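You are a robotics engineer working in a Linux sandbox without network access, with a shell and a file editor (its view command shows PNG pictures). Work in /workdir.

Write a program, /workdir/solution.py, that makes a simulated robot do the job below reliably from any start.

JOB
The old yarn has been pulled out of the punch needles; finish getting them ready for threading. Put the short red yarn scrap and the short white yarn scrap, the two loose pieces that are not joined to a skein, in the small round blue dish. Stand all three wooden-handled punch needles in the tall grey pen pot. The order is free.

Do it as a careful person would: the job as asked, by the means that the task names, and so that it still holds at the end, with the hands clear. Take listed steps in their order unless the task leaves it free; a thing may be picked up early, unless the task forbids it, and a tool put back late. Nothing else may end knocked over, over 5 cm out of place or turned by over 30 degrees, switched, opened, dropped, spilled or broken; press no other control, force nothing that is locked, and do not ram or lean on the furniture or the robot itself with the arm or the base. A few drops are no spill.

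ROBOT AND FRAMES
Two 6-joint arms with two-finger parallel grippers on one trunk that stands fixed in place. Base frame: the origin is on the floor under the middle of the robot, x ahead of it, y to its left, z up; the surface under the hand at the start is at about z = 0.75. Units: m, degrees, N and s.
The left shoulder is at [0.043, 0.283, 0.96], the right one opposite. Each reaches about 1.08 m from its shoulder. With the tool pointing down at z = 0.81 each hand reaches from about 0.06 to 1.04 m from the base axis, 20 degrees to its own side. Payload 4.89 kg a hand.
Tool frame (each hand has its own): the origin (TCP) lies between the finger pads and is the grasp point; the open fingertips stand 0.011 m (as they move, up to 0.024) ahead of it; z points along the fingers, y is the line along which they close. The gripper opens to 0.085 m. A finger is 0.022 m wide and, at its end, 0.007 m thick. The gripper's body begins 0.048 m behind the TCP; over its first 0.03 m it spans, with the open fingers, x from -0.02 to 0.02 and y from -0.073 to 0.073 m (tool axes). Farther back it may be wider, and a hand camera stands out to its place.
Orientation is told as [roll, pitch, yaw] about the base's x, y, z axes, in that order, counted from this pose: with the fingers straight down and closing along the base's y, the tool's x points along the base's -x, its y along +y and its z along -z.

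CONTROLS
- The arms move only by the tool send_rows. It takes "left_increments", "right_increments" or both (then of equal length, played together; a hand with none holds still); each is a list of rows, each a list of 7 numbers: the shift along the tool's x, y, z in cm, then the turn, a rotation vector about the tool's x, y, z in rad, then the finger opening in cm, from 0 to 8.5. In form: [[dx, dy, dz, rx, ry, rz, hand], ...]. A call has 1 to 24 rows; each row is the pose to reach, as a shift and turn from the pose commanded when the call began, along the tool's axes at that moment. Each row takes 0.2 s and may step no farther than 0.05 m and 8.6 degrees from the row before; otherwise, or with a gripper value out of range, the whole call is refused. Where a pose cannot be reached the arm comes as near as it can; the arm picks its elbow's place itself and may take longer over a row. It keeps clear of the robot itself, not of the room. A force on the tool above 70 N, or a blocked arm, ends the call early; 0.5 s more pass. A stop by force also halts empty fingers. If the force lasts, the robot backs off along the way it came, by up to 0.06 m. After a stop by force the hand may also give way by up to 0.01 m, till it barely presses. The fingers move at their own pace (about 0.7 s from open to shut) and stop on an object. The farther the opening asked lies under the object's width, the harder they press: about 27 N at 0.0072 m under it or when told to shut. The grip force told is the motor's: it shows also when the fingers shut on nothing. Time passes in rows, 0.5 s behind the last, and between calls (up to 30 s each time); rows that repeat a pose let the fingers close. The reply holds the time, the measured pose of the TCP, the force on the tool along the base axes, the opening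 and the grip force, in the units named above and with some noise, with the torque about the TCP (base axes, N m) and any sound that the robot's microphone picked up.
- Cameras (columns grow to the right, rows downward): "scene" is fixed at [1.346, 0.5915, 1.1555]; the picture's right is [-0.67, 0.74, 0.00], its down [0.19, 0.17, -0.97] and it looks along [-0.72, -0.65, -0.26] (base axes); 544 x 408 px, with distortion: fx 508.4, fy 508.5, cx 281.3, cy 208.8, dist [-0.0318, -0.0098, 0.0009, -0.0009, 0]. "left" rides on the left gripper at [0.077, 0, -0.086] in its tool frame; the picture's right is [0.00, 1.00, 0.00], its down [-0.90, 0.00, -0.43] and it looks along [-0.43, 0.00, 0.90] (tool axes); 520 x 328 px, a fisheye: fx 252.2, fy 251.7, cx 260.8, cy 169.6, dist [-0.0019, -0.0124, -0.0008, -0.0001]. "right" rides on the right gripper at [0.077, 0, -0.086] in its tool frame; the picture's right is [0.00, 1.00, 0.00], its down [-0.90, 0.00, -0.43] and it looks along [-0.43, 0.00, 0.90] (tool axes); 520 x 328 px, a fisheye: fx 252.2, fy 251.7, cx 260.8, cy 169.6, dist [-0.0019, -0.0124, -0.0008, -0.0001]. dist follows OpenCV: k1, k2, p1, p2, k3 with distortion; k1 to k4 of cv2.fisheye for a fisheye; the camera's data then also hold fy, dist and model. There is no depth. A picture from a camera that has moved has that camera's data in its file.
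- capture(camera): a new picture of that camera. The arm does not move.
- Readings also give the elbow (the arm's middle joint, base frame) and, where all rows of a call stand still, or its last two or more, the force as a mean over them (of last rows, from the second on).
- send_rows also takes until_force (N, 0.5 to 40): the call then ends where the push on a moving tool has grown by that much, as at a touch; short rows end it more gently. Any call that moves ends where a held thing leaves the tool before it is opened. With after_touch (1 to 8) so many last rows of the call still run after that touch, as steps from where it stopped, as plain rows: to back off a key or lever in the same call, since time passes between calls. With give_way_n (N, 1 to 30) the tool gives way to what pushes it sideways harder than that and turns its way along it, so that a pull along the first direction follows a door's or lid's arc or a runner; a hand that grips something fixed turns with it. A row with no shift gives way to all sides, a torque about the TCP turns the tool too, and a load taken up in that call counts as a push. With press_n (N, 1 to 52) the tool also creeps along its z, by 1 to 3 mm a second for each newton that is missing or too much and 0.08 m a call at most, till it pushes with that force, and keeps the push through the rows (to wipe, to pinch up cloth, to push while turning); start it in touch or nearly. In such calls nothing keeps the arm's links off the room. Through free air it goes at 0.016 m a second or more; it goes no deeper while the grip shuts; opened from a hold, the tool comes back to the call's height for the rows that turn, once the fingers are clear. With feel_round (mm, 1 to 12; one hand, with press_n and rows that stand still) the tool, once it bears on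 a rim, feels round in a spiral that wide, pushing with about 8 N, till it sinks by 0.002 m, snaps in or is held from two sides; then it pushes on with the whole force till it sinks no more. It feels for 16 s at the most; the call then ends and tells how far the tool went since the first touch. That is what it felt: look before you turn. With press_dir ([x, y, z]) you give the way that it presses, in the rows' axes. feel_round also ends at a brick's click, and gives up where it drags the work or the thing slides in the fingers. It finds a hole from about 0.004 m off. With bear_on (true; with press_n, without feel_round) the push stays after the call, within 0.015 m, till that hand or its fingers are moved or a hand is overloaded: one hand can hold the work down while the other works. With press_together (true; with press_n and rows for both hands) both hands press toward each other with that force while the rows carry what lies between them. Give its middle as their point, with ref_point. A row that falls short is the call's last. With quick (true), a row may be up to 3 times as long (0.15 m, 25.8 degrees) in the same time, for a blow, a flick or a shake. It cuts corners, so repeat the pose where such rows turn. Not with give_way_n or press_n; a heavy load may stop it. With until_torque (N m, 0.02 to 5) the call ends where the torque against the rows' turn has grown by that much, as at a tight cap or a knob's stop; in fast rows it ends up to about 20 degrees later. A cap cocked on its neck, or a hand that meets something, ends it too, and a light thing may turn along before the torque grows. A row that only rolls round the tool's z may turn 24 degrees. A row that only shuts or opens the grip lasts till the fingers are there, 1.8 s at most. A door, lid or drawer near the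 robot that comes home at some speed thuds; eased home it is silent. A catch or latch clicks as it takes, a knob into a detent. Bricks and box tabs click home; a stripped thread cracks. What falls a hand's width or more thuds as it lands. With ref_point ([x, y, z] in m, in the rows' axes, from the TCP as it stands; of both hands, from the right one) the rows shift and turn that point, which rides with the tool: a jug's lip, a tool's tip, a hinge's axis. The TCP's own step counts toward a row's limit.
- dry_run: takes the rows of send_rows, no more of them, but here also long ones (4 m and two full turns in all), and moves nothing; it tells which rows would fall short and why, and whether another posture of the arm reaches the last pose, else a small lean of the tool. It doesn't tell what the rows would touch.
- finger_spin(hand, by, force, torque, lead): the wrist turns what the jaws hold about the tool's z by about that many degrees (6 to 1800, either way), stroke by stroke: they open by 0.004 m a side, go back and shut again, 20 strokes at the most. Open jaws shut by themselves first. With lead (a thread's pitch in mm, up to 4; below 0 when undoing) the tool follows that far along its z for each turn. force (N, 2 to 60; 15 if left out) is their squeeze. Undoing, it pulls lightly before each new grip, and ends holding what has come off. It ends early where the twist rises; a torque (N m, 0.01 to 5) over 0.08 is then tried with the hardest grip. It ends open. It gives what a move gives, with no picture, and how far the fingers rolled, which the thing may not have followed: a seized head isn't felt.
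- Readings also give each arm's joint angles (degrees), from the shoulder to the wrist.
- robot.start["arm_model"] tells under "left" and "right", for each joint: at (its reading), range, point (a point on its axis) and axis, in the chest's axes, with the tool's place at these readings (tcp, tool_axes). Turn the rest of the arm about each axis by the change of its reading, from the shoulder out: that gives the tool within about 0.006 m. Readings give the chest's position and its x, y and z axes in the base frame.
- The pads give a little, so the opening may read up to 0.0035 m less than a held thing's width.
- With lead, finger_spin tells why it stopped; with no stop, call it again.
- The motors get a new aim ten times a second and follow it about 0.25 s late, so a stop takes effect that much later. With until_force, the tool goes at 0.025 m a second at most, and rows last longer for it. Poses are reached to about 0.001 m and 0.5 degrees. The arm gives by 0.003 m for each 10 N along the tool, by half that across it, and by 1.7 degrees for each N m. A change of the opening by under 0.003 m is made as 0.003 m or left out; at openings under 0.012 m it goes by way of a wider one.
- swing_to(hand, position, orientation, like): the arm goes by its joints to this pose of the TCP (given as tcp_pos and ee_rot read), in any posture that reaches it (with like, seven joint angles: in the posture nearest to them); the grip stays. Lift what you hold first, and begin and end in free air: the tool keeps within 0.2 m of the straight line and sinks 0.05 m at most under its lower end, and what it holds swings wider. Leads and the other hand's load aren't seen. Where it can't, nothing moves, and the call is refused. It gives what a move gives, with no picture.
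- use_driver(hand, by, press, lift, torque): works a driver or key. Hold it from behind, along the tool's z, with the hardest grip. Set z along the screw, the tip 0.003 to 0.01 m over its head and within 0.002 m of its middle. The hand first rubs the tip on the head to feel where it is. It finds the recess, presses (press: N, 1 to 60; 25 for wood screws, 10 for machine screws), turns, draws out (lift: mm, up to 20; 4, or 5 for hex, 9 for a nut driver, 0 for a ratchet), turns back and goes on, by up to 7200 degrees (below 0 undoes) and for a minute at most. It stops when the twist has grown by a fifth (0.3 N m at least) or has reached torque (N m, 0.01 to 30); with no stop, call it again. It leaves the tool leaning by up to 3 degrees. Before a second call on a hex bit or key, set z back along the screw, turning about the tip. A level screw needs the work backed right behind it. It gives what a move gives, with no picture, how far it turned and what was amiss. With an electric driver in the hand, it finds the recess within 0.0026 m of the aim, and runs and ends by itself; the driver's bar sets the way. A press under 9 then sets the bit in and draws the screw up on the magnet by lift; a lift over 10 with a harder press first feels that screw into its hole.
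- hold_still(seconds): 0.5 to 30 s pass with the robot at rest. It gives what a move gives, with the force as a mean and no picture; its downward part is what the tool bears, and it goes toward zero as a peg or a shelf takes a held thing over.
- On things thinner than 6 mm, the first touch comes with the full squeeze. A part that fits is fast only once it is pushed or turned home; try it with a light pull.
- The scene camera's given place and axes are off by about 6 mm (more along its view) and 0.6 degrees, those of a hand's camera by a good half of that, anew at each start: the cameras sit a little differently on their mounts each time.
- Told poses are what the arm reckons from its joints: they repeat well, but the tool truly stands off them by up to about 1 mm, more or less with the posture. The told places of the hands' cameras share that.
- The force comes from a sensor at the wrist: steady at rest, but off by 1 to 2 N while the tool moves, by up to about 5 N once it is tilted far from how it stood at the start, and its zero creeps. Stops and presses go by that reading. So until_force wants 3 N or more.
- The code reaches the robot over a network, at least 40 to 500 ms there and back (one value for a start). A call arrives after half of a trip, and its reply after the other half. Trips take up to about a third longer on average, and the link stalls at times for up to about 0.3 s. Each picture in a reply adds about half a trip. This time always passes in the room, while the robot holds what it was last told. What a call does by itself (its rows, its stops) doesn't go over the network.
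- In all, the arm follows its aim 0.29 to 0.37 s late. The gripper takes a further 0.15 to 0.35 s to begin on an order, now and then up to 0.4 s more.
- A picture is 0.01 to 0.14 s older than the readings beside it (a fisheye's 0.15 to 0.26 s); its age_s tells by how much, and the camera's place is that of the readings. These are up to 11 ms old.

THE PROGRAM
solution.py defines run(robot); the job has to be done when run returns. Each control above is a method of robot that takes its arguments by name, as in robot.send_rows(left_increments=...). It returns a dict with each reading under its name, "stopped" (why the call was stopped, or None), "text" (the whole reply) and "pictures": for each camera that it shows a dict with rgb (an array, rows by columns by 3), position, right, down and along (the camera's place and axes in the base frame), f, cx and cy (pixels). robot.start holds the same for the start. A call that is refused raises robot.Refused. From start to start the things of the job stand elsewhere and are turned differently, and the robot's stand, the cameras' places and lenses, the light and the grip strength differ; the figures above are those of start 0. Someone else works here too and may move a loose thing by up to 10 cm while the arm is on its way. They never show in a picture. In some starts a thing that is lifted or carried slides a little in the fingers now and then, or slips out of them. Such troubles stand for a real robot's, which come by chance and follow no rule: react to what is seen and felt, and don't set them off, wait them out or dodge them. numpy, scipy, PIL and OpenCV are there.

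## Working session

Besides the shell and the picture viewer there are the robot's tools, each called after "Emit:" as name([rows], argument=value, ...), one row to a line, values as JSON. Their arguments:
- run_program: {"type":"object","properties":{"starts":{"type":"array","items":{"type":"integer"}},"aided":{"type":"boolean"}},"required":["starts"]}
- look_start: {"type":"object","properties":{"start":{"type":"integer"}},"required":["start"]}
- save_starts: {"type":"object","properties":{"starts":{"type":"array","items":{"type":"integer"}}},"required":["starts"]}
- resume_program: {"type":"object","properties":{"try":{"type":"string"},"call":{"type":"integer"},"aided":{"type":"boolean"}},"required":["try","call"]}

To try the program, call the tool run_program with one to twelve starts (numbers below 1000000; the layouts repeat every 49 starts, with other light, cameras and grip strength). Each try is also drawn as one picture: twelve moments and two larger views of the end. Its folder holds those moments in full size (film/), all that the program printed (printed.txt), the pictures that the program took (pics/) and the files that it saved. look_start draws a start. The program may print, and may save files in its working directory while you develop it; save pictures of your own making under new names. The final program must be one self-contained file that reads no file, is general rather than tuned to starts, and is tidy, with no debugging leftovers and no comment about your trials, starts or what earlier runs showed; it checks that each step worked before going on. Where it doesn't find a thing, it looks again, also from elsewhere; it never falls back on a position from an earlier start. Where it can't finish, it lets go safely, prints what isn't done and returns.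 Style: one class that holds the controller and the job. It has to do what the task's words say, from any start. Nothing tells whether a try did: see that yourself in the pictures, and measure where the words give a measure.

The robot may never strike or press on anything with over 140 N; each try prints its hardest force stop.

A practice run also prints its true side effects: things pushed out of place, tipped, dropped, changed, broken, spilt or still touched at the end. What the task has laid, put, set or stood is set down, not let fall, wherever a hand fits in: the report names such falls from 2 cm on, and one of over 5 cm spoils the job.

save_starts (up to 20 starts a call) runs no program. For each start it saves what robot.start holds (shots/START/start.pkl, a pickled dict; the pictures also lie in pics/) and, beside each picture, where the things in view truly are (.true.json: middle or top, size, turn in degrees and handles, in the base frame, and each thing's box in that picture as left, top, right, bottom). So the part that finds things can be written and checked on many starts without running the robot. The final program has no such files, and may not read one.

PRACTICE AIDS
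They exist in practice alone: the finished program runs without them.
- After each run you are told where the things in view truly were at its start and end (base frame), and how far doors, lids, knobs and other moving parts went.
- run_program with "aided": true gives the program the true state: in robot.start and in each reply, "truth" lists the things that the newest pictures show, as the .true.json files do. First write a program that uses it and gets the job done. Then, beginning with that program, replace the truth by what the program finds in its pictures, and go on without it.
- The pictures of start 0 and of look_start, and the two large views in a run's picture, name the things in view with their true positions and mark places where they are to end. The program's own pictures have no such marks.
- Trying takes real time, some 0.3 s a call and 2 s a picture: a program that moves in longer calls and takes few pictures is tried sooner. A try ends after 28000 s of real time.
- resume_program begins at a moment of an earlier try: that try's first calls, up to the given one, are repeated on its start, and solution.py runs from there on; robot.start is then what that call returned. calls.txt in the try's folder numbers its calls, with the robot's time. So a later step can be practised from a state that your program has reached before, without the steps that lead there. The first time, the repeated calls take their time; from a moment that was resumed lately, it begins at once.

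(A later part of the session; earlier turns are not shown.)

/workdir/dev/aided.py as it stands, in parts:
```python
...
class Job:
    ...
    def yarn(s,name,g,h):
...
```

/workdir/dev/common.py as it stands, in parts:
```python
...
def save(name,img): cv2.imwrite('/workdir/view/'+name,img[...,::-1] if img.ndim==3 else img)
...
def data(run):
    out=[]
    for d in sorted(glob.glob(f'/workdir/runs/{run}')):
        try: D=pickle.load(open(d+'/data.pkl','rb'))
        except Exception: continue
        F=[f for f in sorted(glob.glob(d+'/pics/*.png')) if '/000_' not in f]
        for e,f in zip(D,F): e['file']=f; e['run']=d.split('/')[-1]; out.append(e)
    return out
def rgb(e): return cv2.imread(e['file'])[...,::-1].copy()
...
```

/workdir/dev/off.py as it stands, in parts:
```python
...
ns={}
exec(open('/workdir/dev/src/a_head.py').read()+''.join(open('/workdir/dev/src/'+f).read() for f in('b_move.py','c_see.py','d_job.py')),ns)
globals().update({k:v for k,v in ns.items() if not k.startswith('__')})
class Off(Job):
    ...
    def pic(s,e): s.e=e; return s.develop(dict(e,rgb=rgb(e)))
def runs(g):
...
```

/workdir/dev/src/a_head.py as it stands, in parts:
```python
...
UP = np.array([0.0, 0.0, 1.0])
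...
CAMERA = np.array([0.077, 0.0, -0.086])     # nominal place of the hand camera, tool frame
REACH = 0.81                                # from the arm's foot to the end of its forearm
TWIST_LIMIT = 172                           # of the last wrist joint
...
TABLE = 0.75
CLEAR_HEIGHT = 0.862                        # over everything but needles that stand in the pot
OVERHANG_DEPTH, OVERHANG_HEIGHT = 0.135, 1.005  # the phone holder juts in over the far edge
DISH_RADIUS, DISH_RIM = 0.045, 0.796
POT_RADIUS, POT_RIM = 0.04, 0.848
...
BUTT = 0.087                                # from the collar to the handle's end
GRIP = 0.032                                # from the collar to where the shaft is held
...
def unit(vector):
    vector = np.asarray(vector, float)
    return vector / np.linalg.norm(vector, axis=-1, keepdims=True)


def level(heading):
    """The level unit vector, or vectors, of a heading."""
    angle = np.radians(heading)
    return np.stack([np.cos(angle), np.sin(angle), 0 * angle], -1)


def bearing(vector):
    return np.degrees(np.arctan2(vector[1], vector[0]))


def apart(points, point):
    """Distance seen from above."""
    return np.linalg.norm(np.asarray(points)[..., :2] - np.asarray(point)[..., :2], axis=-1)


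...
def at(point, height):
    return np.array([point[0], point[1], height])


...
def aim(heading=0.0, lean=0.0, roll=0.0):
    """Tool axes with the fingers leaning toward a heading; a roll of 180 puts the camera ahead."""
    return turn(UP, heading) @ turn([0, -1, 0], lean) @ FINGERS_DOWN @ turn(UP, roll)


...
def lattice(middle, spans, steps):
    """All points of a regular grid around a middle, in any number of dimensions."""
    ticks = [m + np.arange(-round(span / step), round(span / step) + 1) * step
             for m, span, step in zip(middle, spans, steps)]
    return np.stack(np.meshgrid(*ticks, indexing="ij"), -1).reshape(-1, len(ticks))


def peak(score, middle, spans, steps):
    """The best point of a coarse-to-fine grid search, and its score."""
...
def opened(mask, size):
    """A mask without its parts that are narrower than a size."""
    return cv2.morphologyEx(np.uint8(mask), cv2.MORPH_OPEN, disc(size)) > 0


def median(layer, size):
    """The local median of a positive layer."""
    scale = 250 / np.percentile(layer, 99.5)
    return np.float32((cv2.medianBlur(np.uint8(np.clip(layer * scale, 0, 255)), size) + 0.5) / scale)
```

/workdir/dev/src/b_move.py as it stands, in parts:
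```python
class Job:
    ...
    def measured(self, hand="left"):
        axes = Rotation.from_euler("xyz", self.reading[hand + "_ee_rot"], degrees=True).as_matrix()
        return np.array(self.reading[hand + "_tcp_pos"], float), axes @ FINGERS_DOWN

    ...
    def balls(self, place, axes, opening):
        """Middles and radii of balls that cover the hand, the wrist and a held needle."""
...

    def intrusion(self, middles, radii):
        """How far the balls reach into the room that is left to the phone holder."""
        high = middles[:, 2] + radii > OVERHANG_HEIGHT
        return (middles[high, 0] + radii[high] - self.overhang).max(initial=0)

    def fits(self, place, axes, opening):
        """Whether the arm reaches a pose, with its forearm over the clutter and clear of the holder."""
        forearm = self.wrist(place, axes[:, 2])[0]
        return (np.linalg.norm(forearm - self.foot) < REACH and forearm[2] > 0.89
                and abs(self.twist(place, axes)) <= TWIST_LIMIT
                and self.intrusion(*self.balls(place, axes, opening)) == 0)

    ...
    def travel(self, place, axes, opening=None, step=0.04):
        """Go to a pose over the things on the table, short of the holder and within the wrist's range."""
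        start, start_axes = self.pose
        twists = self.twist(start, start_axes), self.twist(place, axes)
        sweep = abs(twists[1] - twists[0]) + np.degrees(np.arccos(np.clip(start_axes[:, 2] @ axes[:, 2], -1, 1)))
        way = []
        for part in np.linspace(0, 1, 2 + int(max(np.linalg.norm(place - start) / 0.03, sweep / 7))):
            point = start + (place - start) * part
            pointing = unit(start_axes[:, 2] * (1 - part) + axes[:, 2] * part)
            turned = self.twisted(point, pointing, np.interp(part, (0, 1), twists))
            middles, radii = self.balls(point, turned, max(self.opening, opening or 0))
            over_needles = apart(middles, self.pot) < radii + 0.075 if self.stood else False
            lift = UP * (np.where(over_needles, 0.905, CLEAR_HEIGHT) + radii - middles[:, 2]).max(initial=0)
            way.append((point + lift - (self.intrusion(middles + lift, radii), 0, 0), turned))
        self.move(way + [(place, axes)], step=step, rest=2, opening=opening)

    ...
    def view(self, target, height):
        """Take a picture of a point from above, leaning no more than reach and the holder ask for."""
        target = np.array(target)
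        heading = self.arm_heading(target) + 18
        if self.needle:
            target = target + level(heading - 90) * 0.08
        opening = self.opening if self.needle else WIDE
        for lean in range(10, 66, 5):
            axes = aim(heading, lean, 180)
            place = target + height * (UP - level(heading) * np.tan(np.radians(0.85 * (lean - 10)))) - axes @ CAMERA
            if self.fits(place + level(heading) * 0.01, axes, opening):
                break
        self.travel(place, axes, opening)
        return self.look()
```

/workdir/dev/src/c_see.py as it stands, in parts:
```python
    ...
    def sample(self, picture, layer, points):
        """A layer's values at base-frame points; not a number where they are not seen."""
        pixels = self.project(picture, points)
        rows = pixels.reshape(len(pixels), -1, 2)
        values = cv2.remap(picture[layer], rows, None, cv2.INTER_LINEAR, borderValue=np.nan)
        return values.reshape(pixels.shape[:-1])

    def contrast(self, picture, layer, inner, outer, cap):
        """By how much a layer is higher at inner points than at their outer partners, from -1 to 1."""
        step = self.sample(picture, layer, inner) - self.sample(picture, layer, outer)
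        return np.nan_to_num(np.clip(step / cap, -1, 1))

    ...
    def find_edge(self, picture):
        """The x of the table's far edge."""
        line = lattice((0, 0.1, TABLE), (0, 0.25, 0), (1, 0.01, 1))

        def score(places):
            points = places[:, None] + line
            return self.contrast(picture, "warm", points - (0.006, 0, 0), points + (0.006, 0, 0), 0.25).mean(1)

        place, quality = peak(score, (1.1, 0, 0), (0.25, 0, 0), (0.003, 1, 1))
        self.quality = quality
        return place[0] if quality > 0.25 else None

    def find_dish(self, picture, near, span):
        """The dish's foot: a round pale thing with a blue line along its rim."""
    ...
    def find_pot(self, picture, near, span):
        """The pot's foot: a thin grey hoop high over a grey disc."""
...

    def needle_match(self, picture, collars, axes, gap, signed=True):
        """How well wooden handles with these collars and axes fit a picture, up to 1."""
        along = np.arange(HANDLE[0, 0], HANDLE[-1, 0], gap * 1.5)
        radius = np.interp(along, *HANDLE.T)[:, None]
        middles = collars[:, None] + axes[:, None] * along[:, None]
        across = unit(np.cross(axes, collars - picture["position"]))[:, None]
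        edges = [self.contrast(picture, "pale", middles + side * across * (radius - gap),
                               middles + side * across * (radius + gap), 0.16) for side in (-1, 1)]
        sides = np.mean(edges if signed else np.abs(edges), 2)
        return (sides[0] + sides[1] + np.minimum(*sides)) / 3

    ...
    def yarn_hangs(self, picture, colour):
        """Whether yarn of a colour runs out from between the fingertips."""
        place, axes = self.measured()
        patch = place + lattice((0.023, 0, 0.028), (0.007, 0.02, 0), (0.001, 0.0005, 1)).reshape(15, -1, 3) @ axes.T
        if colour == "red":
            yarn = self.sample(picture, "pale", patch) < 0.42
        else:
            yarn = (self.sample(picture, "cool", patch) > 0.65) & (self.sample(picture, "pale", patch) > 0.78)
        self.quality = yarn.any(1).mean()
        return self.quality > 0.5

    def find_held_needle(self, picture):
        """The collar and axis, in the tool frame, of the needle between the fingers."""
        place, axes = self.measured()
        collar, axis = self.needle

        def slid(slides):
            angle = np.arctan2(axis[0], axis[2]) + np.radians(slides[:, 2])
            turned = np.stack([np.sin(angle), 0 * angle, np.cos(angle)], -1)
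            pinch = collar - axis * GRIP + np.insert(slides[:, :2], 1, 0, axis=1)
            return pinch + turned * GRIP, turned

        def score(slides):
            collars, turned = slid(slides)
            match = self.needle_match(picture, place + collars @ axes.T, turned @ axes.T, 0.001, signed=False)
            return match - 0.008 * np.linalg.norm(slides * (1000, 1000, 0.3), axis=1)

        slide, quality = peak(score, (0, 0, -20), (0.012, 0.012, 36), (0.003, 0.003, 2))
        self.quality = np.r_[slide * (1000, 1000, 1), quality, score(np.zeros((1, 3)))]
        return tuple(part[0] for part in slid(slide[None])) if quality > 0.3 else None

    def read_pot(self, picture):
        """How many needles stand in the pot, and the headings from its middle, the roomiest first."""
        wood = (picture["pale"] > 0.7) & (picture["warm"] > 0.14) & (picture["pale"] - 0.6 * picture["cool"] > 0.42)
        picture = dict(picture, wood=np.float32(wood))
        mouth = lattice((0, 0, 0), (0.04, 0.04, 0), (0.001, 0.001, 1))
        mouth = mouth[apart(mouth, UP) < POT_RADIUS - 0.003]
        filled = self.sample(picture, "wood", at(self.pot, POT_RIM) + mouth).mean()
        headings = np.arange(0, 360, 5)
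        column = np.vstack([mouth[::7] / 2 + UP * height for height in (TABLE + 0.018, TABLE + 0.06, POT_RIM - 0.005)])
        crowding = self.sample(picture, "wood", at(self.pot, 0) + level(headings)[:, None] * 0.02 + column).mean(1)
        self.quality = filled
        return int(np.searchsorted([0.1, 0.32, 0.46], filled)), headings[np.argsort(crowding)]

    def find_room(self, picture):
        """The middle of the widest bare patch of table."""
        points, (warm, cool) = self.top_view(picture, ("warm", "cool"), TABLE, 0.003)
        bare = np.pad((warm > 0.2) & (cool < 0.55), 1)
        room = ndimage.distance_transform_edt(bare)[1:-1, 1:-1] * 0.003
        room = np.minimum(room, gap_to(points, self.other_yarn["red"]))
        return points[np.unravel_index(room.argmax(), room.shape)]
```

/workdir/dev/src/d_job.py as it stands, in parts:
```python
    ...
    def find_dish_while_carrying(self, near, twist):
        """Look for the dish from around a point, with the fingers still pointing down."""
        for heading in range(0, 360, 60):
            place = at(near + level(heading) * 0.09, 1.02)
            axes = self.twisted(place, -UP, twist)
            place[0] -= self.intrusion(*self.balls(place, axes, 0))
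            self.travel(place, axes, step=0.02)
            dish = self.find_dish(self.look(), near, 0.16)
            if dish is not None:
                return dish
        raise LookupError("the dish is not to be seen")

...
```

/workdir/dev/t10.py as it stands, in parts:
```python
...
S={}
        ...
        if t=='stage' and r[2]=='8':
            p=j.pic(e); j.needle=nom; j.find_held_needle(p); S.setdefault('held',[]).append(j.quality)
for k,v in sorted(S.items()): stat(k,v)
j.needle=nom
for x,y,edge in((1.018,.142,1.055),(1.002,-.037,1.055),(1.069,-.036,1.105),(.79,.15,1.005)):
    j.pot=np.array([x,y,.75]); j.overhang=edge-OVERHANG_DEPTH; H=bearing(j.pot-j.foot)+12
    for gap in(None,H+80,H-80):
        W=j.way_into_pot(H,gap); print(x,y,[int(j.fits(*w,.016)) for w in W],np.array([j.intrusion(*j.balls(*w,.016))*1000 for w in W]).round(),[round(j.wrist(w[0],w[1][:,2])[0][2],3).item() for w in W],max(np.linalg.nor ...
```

View /workdir/view/a.png

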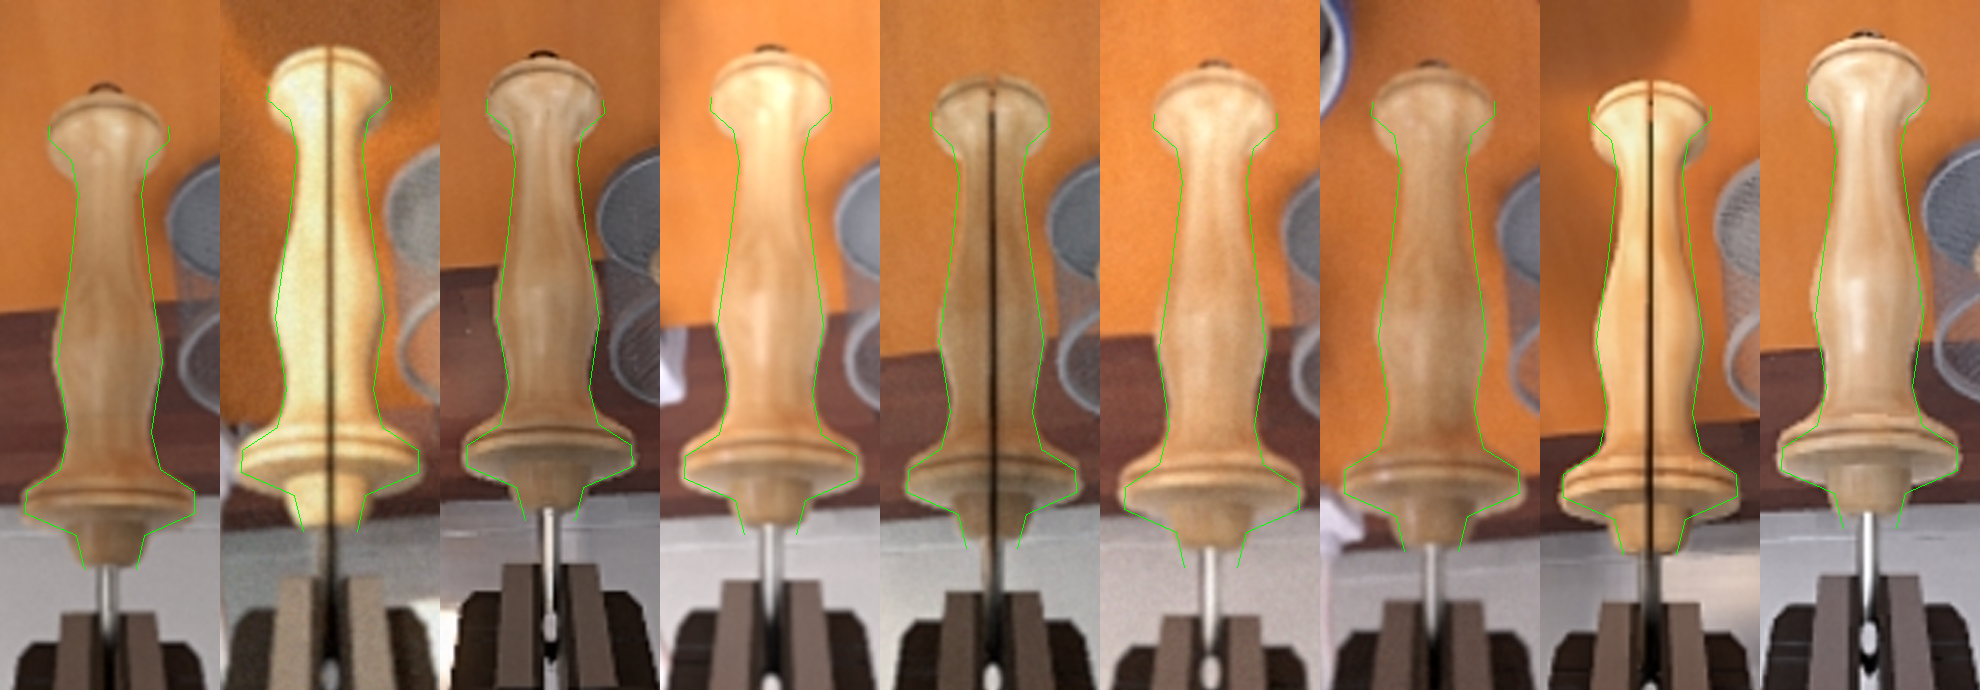

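```bash
cd /workdir/dev/src && python3 - <<'E'
s=open('c_see.py').read()
a=s.index("    def find_held_needle("); b=s.index("    def find_room(")
s=s[:a]+'''    def find_held_needle(self, picture):
        """The held needle's collar and axis in the tool frame, by the rims of its collar and butt."""
        place, axes = self.measured()
        collar, axis = self.needle
        rims = [(0.015, angle, 0.002 * np.sign(level(angle)[1])) for angle in (*range(-55, 46, 10), *range(135, 236, 10))]
        rims += [(0.0125, angle, BUTT - 0.003) for angle in range(0, 181, 10)]
        radius, angle, along = np.array(rims).T[..., None]

        def slid(slides):
            pitch = np.arctan2(axis[0], axis[2]) + np.radians(slides[:, 2])
            turned = np.stack([np.sin(pitch), 0 * pitch, np.cos(pitch)], -1)
            return collar + (turned - axis) * GRIP + np.insert(slides[:, :2], 1, 0, axis=1), turned

        def score(slides):
            collars, turned = (part[:, None] for part in slid(slides))
            spokes = np.cos(np.radians(angle)) * (0, 1, 0) + np.sin(np.radians(angle)) * np.cross((0, 1, 0), turned)
            inner, outer = (place + (collars + turned * along + spokes * (radius + gap)) @ axes.T for gap in (-0.0015, 0.0015))
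            edges = sum(abs(self.contrast(picture, layer, inner, outer, cap)) for layer, cap in (("pale", 0.16), ("red", 60)))
            return np.minimum(edges, 1).mean(1) - 0.01 * np.linalg.norm(slides * (1000, 1000, 0.3), axis=1)

        slide, quality = peak(score, (0, 0, -20), (0.012, 0.012, 36), (0.002, 0.002, 1))
        self.quality = np.r_[slide * (1000, 1000, 1), quality, score(np.zeros((1, 3)))]
        return tuple(part[0] for part in slid(slide[None])) if quality > 0.4 else None

    def read_pot(self, picture):
        """How many needles stand in the pot, and the headings from its middle, the roomiest first."""
        pale, cool, warm = picture["pale"], picture["cool"], picture["warm"]
        table = (warm > 0.22) & (cool < 0.5)
        yellow = cv2.GaussianBlur(pale - 0.55 * cool, None, 1)
        wood = (yellow > np.nanmedian(yellow[table]) + 0.014) & (pale > np.median(pale[table]) + 0.1) & (warm > 0.08)
        picture = dict(picture, wood=np.float32(~opened(~opened(wood, 7), 9)))
        mouth = lattice((0, 0, 0), (POT_RADIUS, POT_RADIUS, 0), (0.002, 0.002, 1))
        mouth = mouth[apart(mouth, UP) < POT_RADIUS - 0.003]
        filled = self.sample(picture, "wood", at(self.pot, POT_RIM) + mouth).mean()
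        at_least, at_most = np.searchsorted([0.08, 0.37, 0.53], filled), np.searchsorted([0.03, 0.25, 0.42], filled)
        headings = np.arange(0, 360, 5)
        column = np.vstack([mouth / 2 + UP * height for height in (TABLE + 0.018, TABLE + 0.06, POT_RIM - 0.005)])
        crowding = self.sample(picture, "wood", at(self.pot, 0) + level(headings)[:, None] * 0.02 + column).mean(1)
        self.quality = filled
        return int(np.clip(self.stood, at_least, at_most)), headings[np.argsort(crowding)]

'''+s[b:]
s=s.replace("def needle_match(self, picture, collars, axes, gap, signed=True):","def needle_match(self, picture, collars, axes, gap):")
s=s.replace('''        edges = [self.contrast(picture, "pale", middles + side * across * (radius - gap),
                               middles + side * across * (radius + gap), 0.16) for side in (-1, 1)]
        sides = np.mean(edges if signed else np.abs(edges), 2)
''','''        sides = [self.contrast(picture, "pale", middles + side * across * (radius - gap),
                               middles + side * across * (radius + gap), 0.16).mean(1) for side in (-1, 1)]
''')
s=s.replace("self.quality = yarn.any(1).mean()","self.quality = (yarn.sum(1) >= 4).mean()")
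open('c_see.py','w').write(s)
m=open('b_move.py').read()
a=m.index("    def intrusion("); b=m.index("    def fits(")
m=m[:a]+'''    def intrusion(self, middles, radii, margin):
        """How far, along x, the balls reach into the room that is left to the phone holder."""
        under = np.maximum(OVERHANG_HEIGHT - middles[:, 2], 0)
        reach = np.sqrt(np.maximum((radii + margin) ** 2 - under ** 2, 0))
        return (middles[:, 0] + reach - self.overhang)[reach > 0].max(initial=0)

'''+m[b:]
m=m.replace("self.intrusion(*self.balls(place, axes, opening)) == 0","self.intrusion(*self.balls(place, axes, opening), 0) == 0")
m=m.replace("self.intrusion(middles + lift, radii)","self.intrusion(middles + lift, radii, 0.02)")
m=m.replace("self.fits(place + level(heading) * 0.01, axes, opening)","self.fits(place + level(heading) * 0.025 + UP * 0.01, axes, opening)")
open('b_move.py','w').write(m)
d=open('d_job.py').read().replace("self.intrusion(*self.balls(place, axes, 0))","self.intrusion(*self.balls(place, axes, 0), 0.02)"); open('d_job.py','w').write(d)
h=open('a_head.py').read().replace("0.135, 1.005  #","0.118, 1.015  #").replace("REACH = 0.81 ","REACH = 0.814"); open('a_head.py','w').write(h)
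t=open('../t10.py').read().replace("j.balls(*w,.016))","j.balls(*w,.016),0.008)").replace("S.setdefault('held',[]).append(j.quality)","h=j.find_held_needle(p); S.setdefault('held',[]).append(np.r_[j.quality,1000*aim(0,63)@(h[0]+h[1]*BUTT-nom[0]-nom[1]*BUTT)])").replace("for gap in(None,H+80,H-80)","for gap in(None,H+80)").replace(",(1.069,-.036,1.105),(.79,.15,1.005)","")
open('../t10.py','w').write(t)
E
cd .. && python3 t10.py | grep -v holds
```

```text
hangs red 0 40 mean [0.03] sd [0.09] min [0.] max [0.47]
hangs red 1 40 mean [1.] sd [0.] min [1.] max [1.]
hangs white 0 40 mean [0.95] sd [0.13] min [0.47] max [1.]
hangs white 1 40 mean [0.] sd [0.] min [0.] max [0.]
held 36 mean [ 0.36 -1.1  -2.91  0.93  0.75  4.79 -0.    1.33] sd [0.72 1.14 1.25 0.05 0.14 3.07 0.   0.81] min [-0.67 -4.89 -5.89  0.81  0.4  -2.51 -0.   -0.42] max [ 2.22  0.44 -0.44  0.99  0.91 10.45 -0.    3.05]
pot 0 20 mean [ 0. 10.] sd [0. 0.] min [ 0. 10.] max [ 0. 10.]
pot 1 17 mean [20.23 78.18] sd [4.06 6.56] min [ 9.82 66.  ] max [28.78 93.  ]
pot 2 17 mean [38.89 72.06] sd [ 2.55 17.81] min [34.71  2.  ] max [45.38 83.  ]
pot 3 17 mean [53.9  25.41] sd [ 2.93 52.9 ] min [48.54  1.  ] max [ 61.46 178.  ]
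1.018 0.142 [1, 1, 1, 1, 1, 1, 1, 1] [0. 0. 0. 0. 7. 0. 0. 0.] [0.961, 0.939, 0.928, 0.917, 0.925, 0.921, 0.92, 0.902] 0.724
1.018 0.142 [1, 1, 1, 1, 1, 1, 1, 1] [0. 0. 0. 0. 0. 0. 0. 0.] [0.961, 0.939, 0.928, 0.917, 0.925, 0.921, 0.92, 0.902] 0.703
1.002 -0.037 [1, 1, 1, 1, 1, 1, 1, 1] [0. 0. 0. 0. 0. 0. 0. 0.] [0.961, 0.939, 0.928, 0.917, 0.925, 0.921, 0.92, 0.902] 0.774
1.002 -0.037 [1, 1, 1, 1, 1, 1, 1, 1] [0. 0. 0. 0. 0. 0. 0. 0.] [0.961, 0.939, 0.928, 0.917, 0.925, 0.921, 0.92, 0.902] 0.753
```

```bash
cd /workdir/dev && sed -i 's/(0.0125, angle, BUTT - 0.003)/(0.0125, angle, BUTT)/; s/"cool", patch) > 0.65) \& (self.sample(picture, "pale", patch) > 0.78)/"cool", patch) > 0.56) \& (self.sample(picture, "pale", patch) > 0.72)/' src/c_see.py && cat > t11.py <<'E'
from off import *
R=aim(0,35,180); ax=unit([1,0,-.022]); nom=(R.T@(ax*GRIP+R[:,2]*.0155),R.T@ax)
for r,j,es in runs('00[78]*'):
    o=[];q=[];hg=[]
    for e in es:
        t=e['tag']; T=e['truth']
        if t in('hang','overdish') and len(hg)<2: j.yarn_hangs(j.pic(e),'white'); hg.append(j.quality)
        if t=='potcheck':
            p=j.pic(e); j.pot=j.find_pot(p,T['pen pot'][0]['centre'],0.02); cnt,g=j.read_pot(p)
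            q.append(int((g[0]-bearing(j.pot-j.foot)-12+180)%360-180))
        if t in('stage','lifted') and r[2]=='8':
            p=j.pic(e); j.needle=nom; h=j.find_held_needle(p); o.append((1000*aim(0,63)@(h[0]+h[1]*BUTT-nom[0]-nom[1]*BUTT))[0])
    print(r,q[1:3],np.round(o),np.array(hg))
E
python3 t11.py
```

```text
007_start0 [-76, -71] [] [1. 1.]
007_start12 [-100, -15] [] [1. 1.]
007_start19 [-83, -83] [] [1. 1.]
007_start24 [88, -81] [] [1. 1.]
007_start3 [-79, -74] [] [1. 1.]
007_start5 [] [] [1. 1.]
007_start7 [] [] [1. 1.]
007_start8 [] [] [1. 1.]
008_start50 [-80, -75] [ 3.  5.  2. 10.  4.  5.] [1. 1.]
008_start53 [89, -75] [ 2.  7.  3.  3.  4. 10.] [1. 1.]
008_start56 [-75, -75] [4. 8. 3. 9. 3. 8.] [1. 1.]
008_start60 [-77, -77] [ 1.  7.  3. 10.  4.  9.] [1. 1.]
008_start62 [64, -70] [ 2.  3.  3.  3.  3. 12.] [1. 1.]
008_start63 [-81, -71] [ 2.  8.  2. 10.  3.  9.] [1. 1.]
008_start65 [84, -80] [ 4. 10.  3.  3.  2.  1.] [1. 1.]
008_start70 [-91, -81] [4. 7. 3. 7. 4. 6.] [1.   0.73]
008_start71 [-85, -85] [3. 9. 4. 9. 0. 6.] [1. 1.]
008_start75 [68, -76] [5. 5. 4. 5. 5. 5.] [1. 1.]
008_start76 [-86, -76] [1. 8. 1. 1. 3. 4.] [1. 1.]
008_start78 [76, -68] [3. 4. 3. 4. 3. 3.] [1. 1.]
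```

```bash
cd /workdir/dev && python3 - <<'E'
s=open('src/c_see.py').read()
s=s.replace('''            edges = sum(abs(self.contrast(picture, layer, inner, outer, cap)) for layer, cap in (("pale", 0.16), ("red", 60)))
            return np.minimum(edges, 1).mean(1) - 0.01''','''            edges = abs(self.contrast(picture, "pale", inner, outer, 0.25))
            return edges.mean(1) - 0.008''').replace("if quality > 0.4 else None\n\n    def read_pot","if quality > 0.25 else None\n\n    def read_pot")
open('src/c_see.py','w').write(s)
E
python3 t11.py | tail -12; python3 t10.py | grep held; python3 - <<'E'
from off import *
save('a.png',np.hstack([cv2.resize(rgb(e)[40:210,175:345],None,fx=2,fy=2) for e in data('007_start12') if e['tag']=='potcheck']))
E
```

```text
008_start50 [-80, -75] [4. 4. 3. 4. 4. 5.] [1. 1.]
008_start53 [89, -75] [1. 6. 4. 1. 2. 9.] [1. 1.]
008_start56 [-75, -75] [2. 2. 3. 2. 2. 1.] [1. 1.]
008_start60 [-77, -77] [ 1. -0.  3.  3.  3.  3.] [1. 1.]
008_start62 [64, -70] [ 2.  1.  3.  2.  1. 11.] [1. 1.]
008_start63 [-81, -71] [1. 7. 3. 4. 2. 2.] [1. 1.]
008_start65 [84, -80] [4. 3. 3. 2. 2. 1.] [1. 1.]
008_start70 [-91, -81] [3. 6. 2. 6. 3. 5.] [1.   0.73]
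008_start71 [-85, -85] [2. 2. 3. 2. 0. 0.] [1. 1.]
008_start75 [68, -76] [4. 5. 4. 3. 4. 4.] [1. 1.]
008_start76 [-86, -76] [1. 1. 2. 1. 2. 2.] [1. 1.]
008_start78 [76, -68] [4. 3. 4. 3. 2. 2.] [1. 1.]
held 36 mean [ 1.73 -3.97 -3.72  0.52  0.27  3.25 -0.    1.77] sd [1.06 1.48 1.26 0.1  0.11 2.37 0.   0.97] min [-0.22 -6.44 -8.22  0.34  0.11 -0.48 -0.   -0.54] max [ 4.   -0.22 -2.    0.71  0.64 11.13 -0.    3.88]
```

View /workdir/view/a.png

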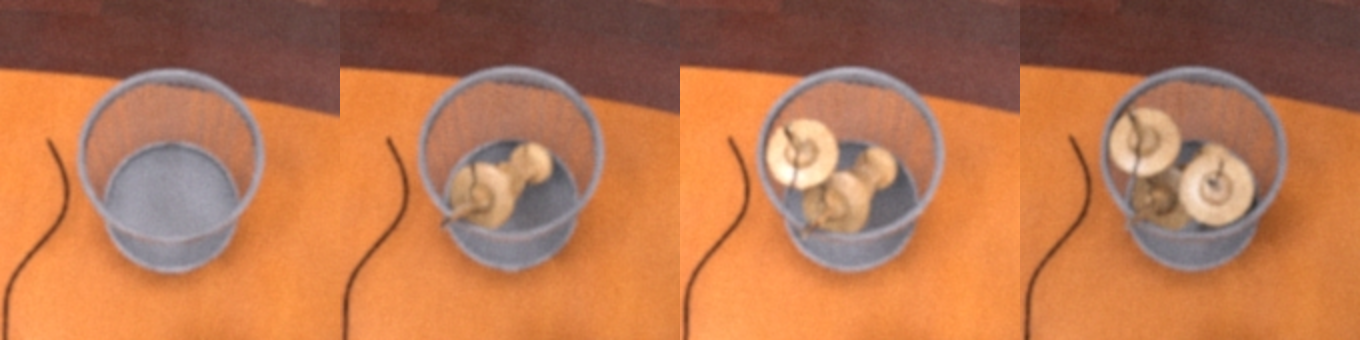

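```bash
cd /workdir; ls; ls dev dev/src; wc -l dev/src/*; cat dev/src/a_head.py dev/src/b_move.py
```

```text
dev
pics
runs
shots
solution.py
start0
view
dev:
aided.py
base.py
cal.pkl
cal.py
common.py
holder.py
mount.pkl
o1.txt
o2.txt
off.py
src
t1.py
t10.py
t11.py
t2.py
t3.py
t4.py
t5.py
t6.py
t7.py
t8.py
t9.py

dev/src:
a_head.py
b_move.py
c_see.py
d_job.py
  124 dev/src/a_head.py
  162 dev/src/b_move.py
  282 dev/src/c_see.py
  343 dev/src/d_job.py
  911 total
"""Put the two yarn scraps in the blue dish and stand the three punch needles in the pen pot.

The left hand works and looks. A scrap is pinched near one end, hung over the dish and coiled
into it. A needle is taken by its steel shaft, turned upright and lowered, handle first, until it
touches the pot's floor. Lengths are in metres and angles in degrees.
"""
import itertools

import cv2
import numpy as np
from scipy import ndimage
from scipy.spatial import cKDTree
from scipy.spatial.transform import Rotation

UP = np.array([0.0, 0.0, 1.0])
FINGERS_DOWN = np.diag([-1.0, 1.0, -1.0])

# The robot.
WIDE = 0.085                                # full opening of the fingers
CAMERA = np.array([0.077, 0.0, -0.086])     # nominal place of the hand camera, tool frame
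REACH = 0.814                               # from the arm's foot to the end of its forearm
TWIST_LIMIT = 172                           # of the last wrist joint

# The table and the things on it.
TABLE = 0.75
CLEAR_HEIGHT = 0.862                        # over everything but needles that stand in the pot
OVERHANG_DEPTH, OVERHANG_HEIGHT = 0.118, 1.015  # the phone holder juts in over the far edge
DISH_RADIUS, DISH_RIM = 0.045, 0.796
POT_RADIUS, POT_RIM = 0.04, 0.848
NEEDLE_AXIS = 0.7648                        # height of a lying needle's collar
BUTT = 0.087                                # from the collar to the handle's end
GRIP = 0.032                                # from the collar to where the shaft is held
HANDLE = np.array([                         # distance from the collar, radius there
    (-0.012, 0.0045), (-0.006, 0.006), (-0.002, 0.015), (0.002, 0.015), (0.006, 0.009),
    (0.013, 0.0075), (0.027, 0.0098), (0.045, 0.008), (0.065, 0.0065), (0.074, 0.008),
    (0.080, 0.013), (0.084, 0.013)])
NEEDLES = 3

# The motions.
LOOKOUTS = [(x, y, TABLE) for x in (0.45, 0.68, 0.9) for y in (-0.15, 0.05, 0.25)]
SPIRAL = (                                  # into the dish: turn, distance from its middle, height
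    (0, 0.04, 0.99), (0, 0.04, 0.92), (0, 0.03, 0.895), (45, 0.025, 0.86), (100, 0.02, 0.825), (170, 0.012, 0.795))
DESCENT = (                                 # into the pot: part of the way across, butt's height, slant
    (0.2, 0.84, 22), (0.6, 0.81, 15), (0.9, 0.785, 11), (1, 0.768, 8), (1, TABLE, 8))


def unit(vector):
    vector = np.asarray(vector, float)
    return vector / np.linalg.norm(vector, axis=-1, keepdims=True)


def level(heading):
    """The level unit vector, or vectors, of a heading."""
    angle = np.radians(heading)
    return np.stack([np.cos(angle), np.sin(angle), 0 * angle], -1)


def bearing(vector):
    return np.degrees(np.arctan2(vector[1], vector[0]))


def apart(points, point):
    """Distance seen from above."""
    return np.linalg.norm(np.asarray(points)[..., :2] - np.asarray(point)[..., :2], axis=-1)


def gap_to(points, others):
    """Distance, seen from above, of each point from the nearest of some others."""
    return cKDTree(np.reshape(others, (-1, 3))[:, :2]).query(np.asarray(points)[..., :2])[0]


def at(point, height):
    return np.array([point[0], point[1], height])


def turn(axis, angle):
    return Rotation.from_rotvec(unit(axis) * np.radians(angle)).as_matrix()


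def aim(heading=0.0, lean=0.0, roll=0.0):
    """Tool axes with the fingers leaning toward a heading; a roll of 180 puts the camera ahead."""
    return turn(UP, heading) @ turn([0, -1, 0], lean) @ FINGERS_DOWN @ turn(UP, roll)


def ring(radius, height):
    return level(np.arange(0, 360, 12.0)) * radius + UP * height


def lattice(middle, spans, steps):
    """All points of a regular grid around a middle, in any number of dimensions."""
    ticks = [m + np.arange(-round(span / step), round(span / step) + 1) * step
             for m, span, step in zip(middle, spans, steps)]
    return np.stack(np.meshgrid(*ticks, indexing="ij"), -1).reshape(-1, len(ticks))


def peak(score, middle, spans, steps):
    """The best point of a coarse-to-fine grid search, and its score."""
    spans, steps = np.array(spans, float), np.array(steps, float)
    for _ in range(3):
        points = lattice(middle, spans, steps)
        scores = np.concatenate([score(points[i:i + 2000]) for i in range(0, len(points), 2000)])
        middle, spans, steps = points[scores.argmax()], np.minimum(spans, steps), steps / 3
    return middle, scores.max()


def disc(size):
    return cv2.getStructuringElement(cv2.MORPH_ELLIPSE, (size, size))


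def grown(mask, size):
    return cv2.dilate(np.uint8(mask), disc(size)) > 0


def opened(mask, size):
    """A mask without its parts that are narrower than a size."""
    return cv2.morphologyEx(np.uint8(mask), cv2.MORPH_OPEN, disc(size)) > 0


def median(layer, size):
    """The local median of a positive layer."""
    scale = 250 / np.percentile(layer, 99.5)
    return np.float32((cv2.medianBlur(np.uint8(np.clip(layer * scale, 0, 255)), size) + 0.5) / scale)


class Job:
    """The left arm's controller, its perception and the steps of the job."""

    def __init__(self, robot):
        self.robot = robot
        self.reading = robot.start
        self.foot = np.add(robot.start["arm_model"]["left"]["point"][0], robot.start["chest position"])
        self.pose = self.measured()         # last commanded place and axes of the tool
        self.opening = WIDE
        self.mount = CAMERA
        self.overhang = 0.8                 # raised, the hand stays short of this x; cautious until seen
        self.dish = self.pot = None
        self.seen_at = {}                   # where the scraps and needles were last seen
        self.other_yarn = {"red": [], "white": []}
        self.lifted = set()                 # colours of the scraps that were picked up
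        self.needle = None                  # collar and axis of the held needle, tool frame
        self.taken_from = None              # the tool's pose when it took that needle
        self.stood = 0
        self.gaps = []                      # headings from the pot's middle, the roomiest first
        self.blocked_gaps = []

    # ------------------------------------------------------------------ the arm

    def measured(self, hand="left"):
        axes = Rotation.from_euler("xyz", self.reading[hand + "_ee_rot"], degrees=True).as_matrix()
        return np.array(self.reading[hand + "_tcp_pos"], float), axes @ FINGERS_DOWN

    def width(self):
        return self.reading["left_gripper_width"]

    def arm_heading(self, point):
        """The heading of the arm's plane when its wrist is over a point."""
        return bearing(point - self.foot) + np.degrees(np.arcsin(min(1, 0.134 / apart(point, self.foot))))

    def wrist(self, place, pointing):
        """The forearm's end, the middle wrist joint and that joint's axis."""
        flange = place - 0.242 * pointing
        sideways = level(self.arm_heading(flange) + 90)
        axis = unit(np.cross(pointing, sideways))
        middle = flange - 0.1 * axis
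        return middle + 0.134 * sideways, middle, axis

    def twist(self, place, axes):
        axis = self.wrist(place, axes[:, 2])[2]
        return np.degrees(np.arctan2(axis @ axes[:, 1], -axis @ axes[:, 0]))

    def twisted(self, place, pointing, twist):
        """Tool axes from where the fingers point and the twist of the last joint."""
        x = -turn(pointing, twist) @ self.wrist(place, pointing)[2]
        return np.column_stack([x, np.cross(pointing, x), pointing])

    def balls(self, place, axes, opening):
        """Middles and radii of balls that cover the hand, the wrist and a held needle."""
        half = opening / 2
        finger = ((half + 0.004, 0.012, 0.012), (half + 0.01, -0.02, 0.015),
                  (0.035 + half / 2, -0.055, 0.02), (0.05, -0.085, 0.02))
        hand = [(0, side * y, z, radius) for side in (-1, 1) for y, z, radius in finger]
        hand += [(0, 0, -0.07, 0.022), (0.08, 0, -0.09, 0.02), (-0.042, 0, -0.087, 0.02), (-0.042, 0, -0.104, 0.02)]
        hand += [(0, 0, z, 0.04) for z in np.linspace(-0.125, -0.26, 5)]
        if self.needle:
            hand += [(*self.needle[0] + self.needle[1] * along, 0.015) for along in (0, 0.04, 0.08)]
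        hand = np.array(hand)
        forearm, middle, _ = self.wrist(place, axes[:, 2])
        return (np.vstack([place + hand[:, :3] @ axes.T, np.linspace(forearm, middle, 3)]),
                np.r_[hand[:, 3], 0.05, 0.05, 0.05])

    def intrusion(self, middles, radii, margin):
        """How far, along x, the balls reach into the room that is left to the phone holder."""
        under = np.maximum(OVERHANG_HEIGHT - middles[:, 2], 0)
        reach = np.sqrt(np.maximum((radii + margin) ** 2 - under ** 2, 0))
        return (middles[:, 0] + reach - self.overhang)[reach > 0].max(initial=0)

    def fits(self, place, axes, opening):
        """Whether the arm reaches a pose, with its forearm over the clutter and clear of the holder."""
        forearm = self.wrist(place, axes[:, 2])[0]
        return (np.linalg.norm(forearm - self.foot) < REACH and forearm[2] > 0.89
                and abs(self.twist(place, axes)) <= TWIST_LIMIT
                and self.intrusion(*self.balls(place, axes, opening), 0) == 0)

    def fits_on_table(self, place, axes, opening):
        """As fits, and the hand also misses the dish and the pot."""
        middles, radii = self.balls(place, axes, opening)
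        for foot, radius, top in ((self.dish, DISH_RADIUS, DISH_RIM), (self.pot, POT_RADIUS + 0.01, 0.9)):
            beside = np.maximum(apart(middles, foot) - radius, 0)
            if (np.hypot(beside, np.maximum(middles[:, 2] - top, 0)) < radii + 0.002).any():
                return False
        return self.fits(place, axes, opening)

    def move(self, way=(), step=0.04, swing=8.0, rest=0, opening=None, touch=None):
        """Go through poses. With touch (N), stop at a push that hard; tells whether the end was reached."""
        self.opening = self.opening if opening is None else opening
        place, axes = self.pose
        rows = []
        for next_place, next_axes in way:
            shift, spin = next_place - place, Rotation.from_matrix(axes.T @ next_axes).as_rotvec()
            count = int(np.ceil(max(np.linalg.norm(shift) / step, np.degrees(np.linalg.norm(spin)) / swing, 1)))
            rows += [(place + shift * part, axes @ Rotation.from_rotvec(spin * part).as_matrix())
                     for part in np.arange(1, count + 1) / count]
            place, axes = next_place, next_axes
        rows += [(place, axes)] * rest
        for first in range(0, len(rows), 24):
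            (place, axes), call = self.pose, rows[first:first + 24]
            increments = [np.r_[axes.T @ (p - place) * 100, Rotation.from_matrix(axes.T @ a).as_rotvec(),
                                self.opening * 100].tolist() for p, a in call]
            guard = {"until_force": touch} if touch else {}
            self.reading = self.robot.send_rows(left_increments=increments, **guard)
            (place, axes), stopped = self.measured(), self.reading["stopped"]
            short = np.linalg.norm(place - call[-1][0])
            askew = np.degrees(Rotation.from_matrix(axes.T @ call[-1][1]).magnitude())
            self.pose = (place, axes) if stopped or short > 0.002 or askew > 0.5 else call[-1]
            if stopped and touch:
                return False
            if stopped or short > 0.008:
                raise RuntimeError(stopped or "the hand fell short of its aim")
        return True

    def set_fingers(self, opening):
        self.move(opening=opening, rest=3)

    def shift(self, by, **manner):
        return self.move([(self.pose[0] + by, self.pose[1])], **manner)

    def travel(self, place, axes, opening=None, step=0.04):
        """Go to a pose over the things on the table, short of the holder and within the wrist's range."""
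        start, start_axes = self.pose
        twists = self.twist(start, start_axes), self.twist(place, axes)
        sweep = abs(twists[1] - twists[0]) + np.degrees(np.arccos(np.clip(start_axes[:, 2] @ axes[:, 2], -1, 1)))
        way = []
        for part in np.linspace(0, 1, 2 + int(max(np.linalg.norm(place - start) / 0.03, sweep / 7))):
            point = start + (place - start) * part
            pointing = unit(start_axes[:, 2] * (1 - part) + axes[:, 2] * part)
            turned = self.twisted(point, pointing, np.interp(part, (0, 1), twists))
            middles, radii = self.balls(point, turned, max(self.opening, opening or 0))
            over_needles = apart(middles, self.pot) < radii + 0.075 if self.stood else False
            lift = UP * (np.where(over_needles, 0.905, CLEAR_HEIGHT) + radii - middles[:, 2]).max(initial=0)
            way.append((point + lift - (self.intrusion(middles + lift, radii, 0.02), 0, 0), turned))
        self.move(way + [(place, axes)], step=step, rest=2, opening=opening)

    def park_right_hand(self):
        place, axes = self.measured("right")
        shift = axes.T @ (np.array([0.5, -0.47, 1.12]) - place) * 100
        rows = [[*(shift * part).tolist(), 0, 0, 0, WIDE * 100] for part in np.linspace(0, 1, 16)]
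        self.reading = self.robot.send_rows(right_increments=rows)

    def look(self):
        return self.develop(self.robot.capture(camera="left")["pictures"]["left"])

    def view(self, target, height):
        """Take a picture of a point from above, leaning no more than reach and the holder ask for."""
        target = np.array(target)
        heading = self.arm_heading(target) + 18
        if self.needle:
            target = target + level(heading - 90) * 0.08
        opening = self.opening if self.needle else WIDE
        for lean in range(10, 66, 5):
            axes = aim(heading, lean, 180)
            place = target + height * (UP - level(heading) * np.tan(np.radians(0.85 * (lean - 10)))) - axes @ CAMERA
            if self.fits(place + level(heading) * 0.025 + UP * 0.01, axes, opening):
                break
        self.travel(place, axes, opening)
        return self.look()
```

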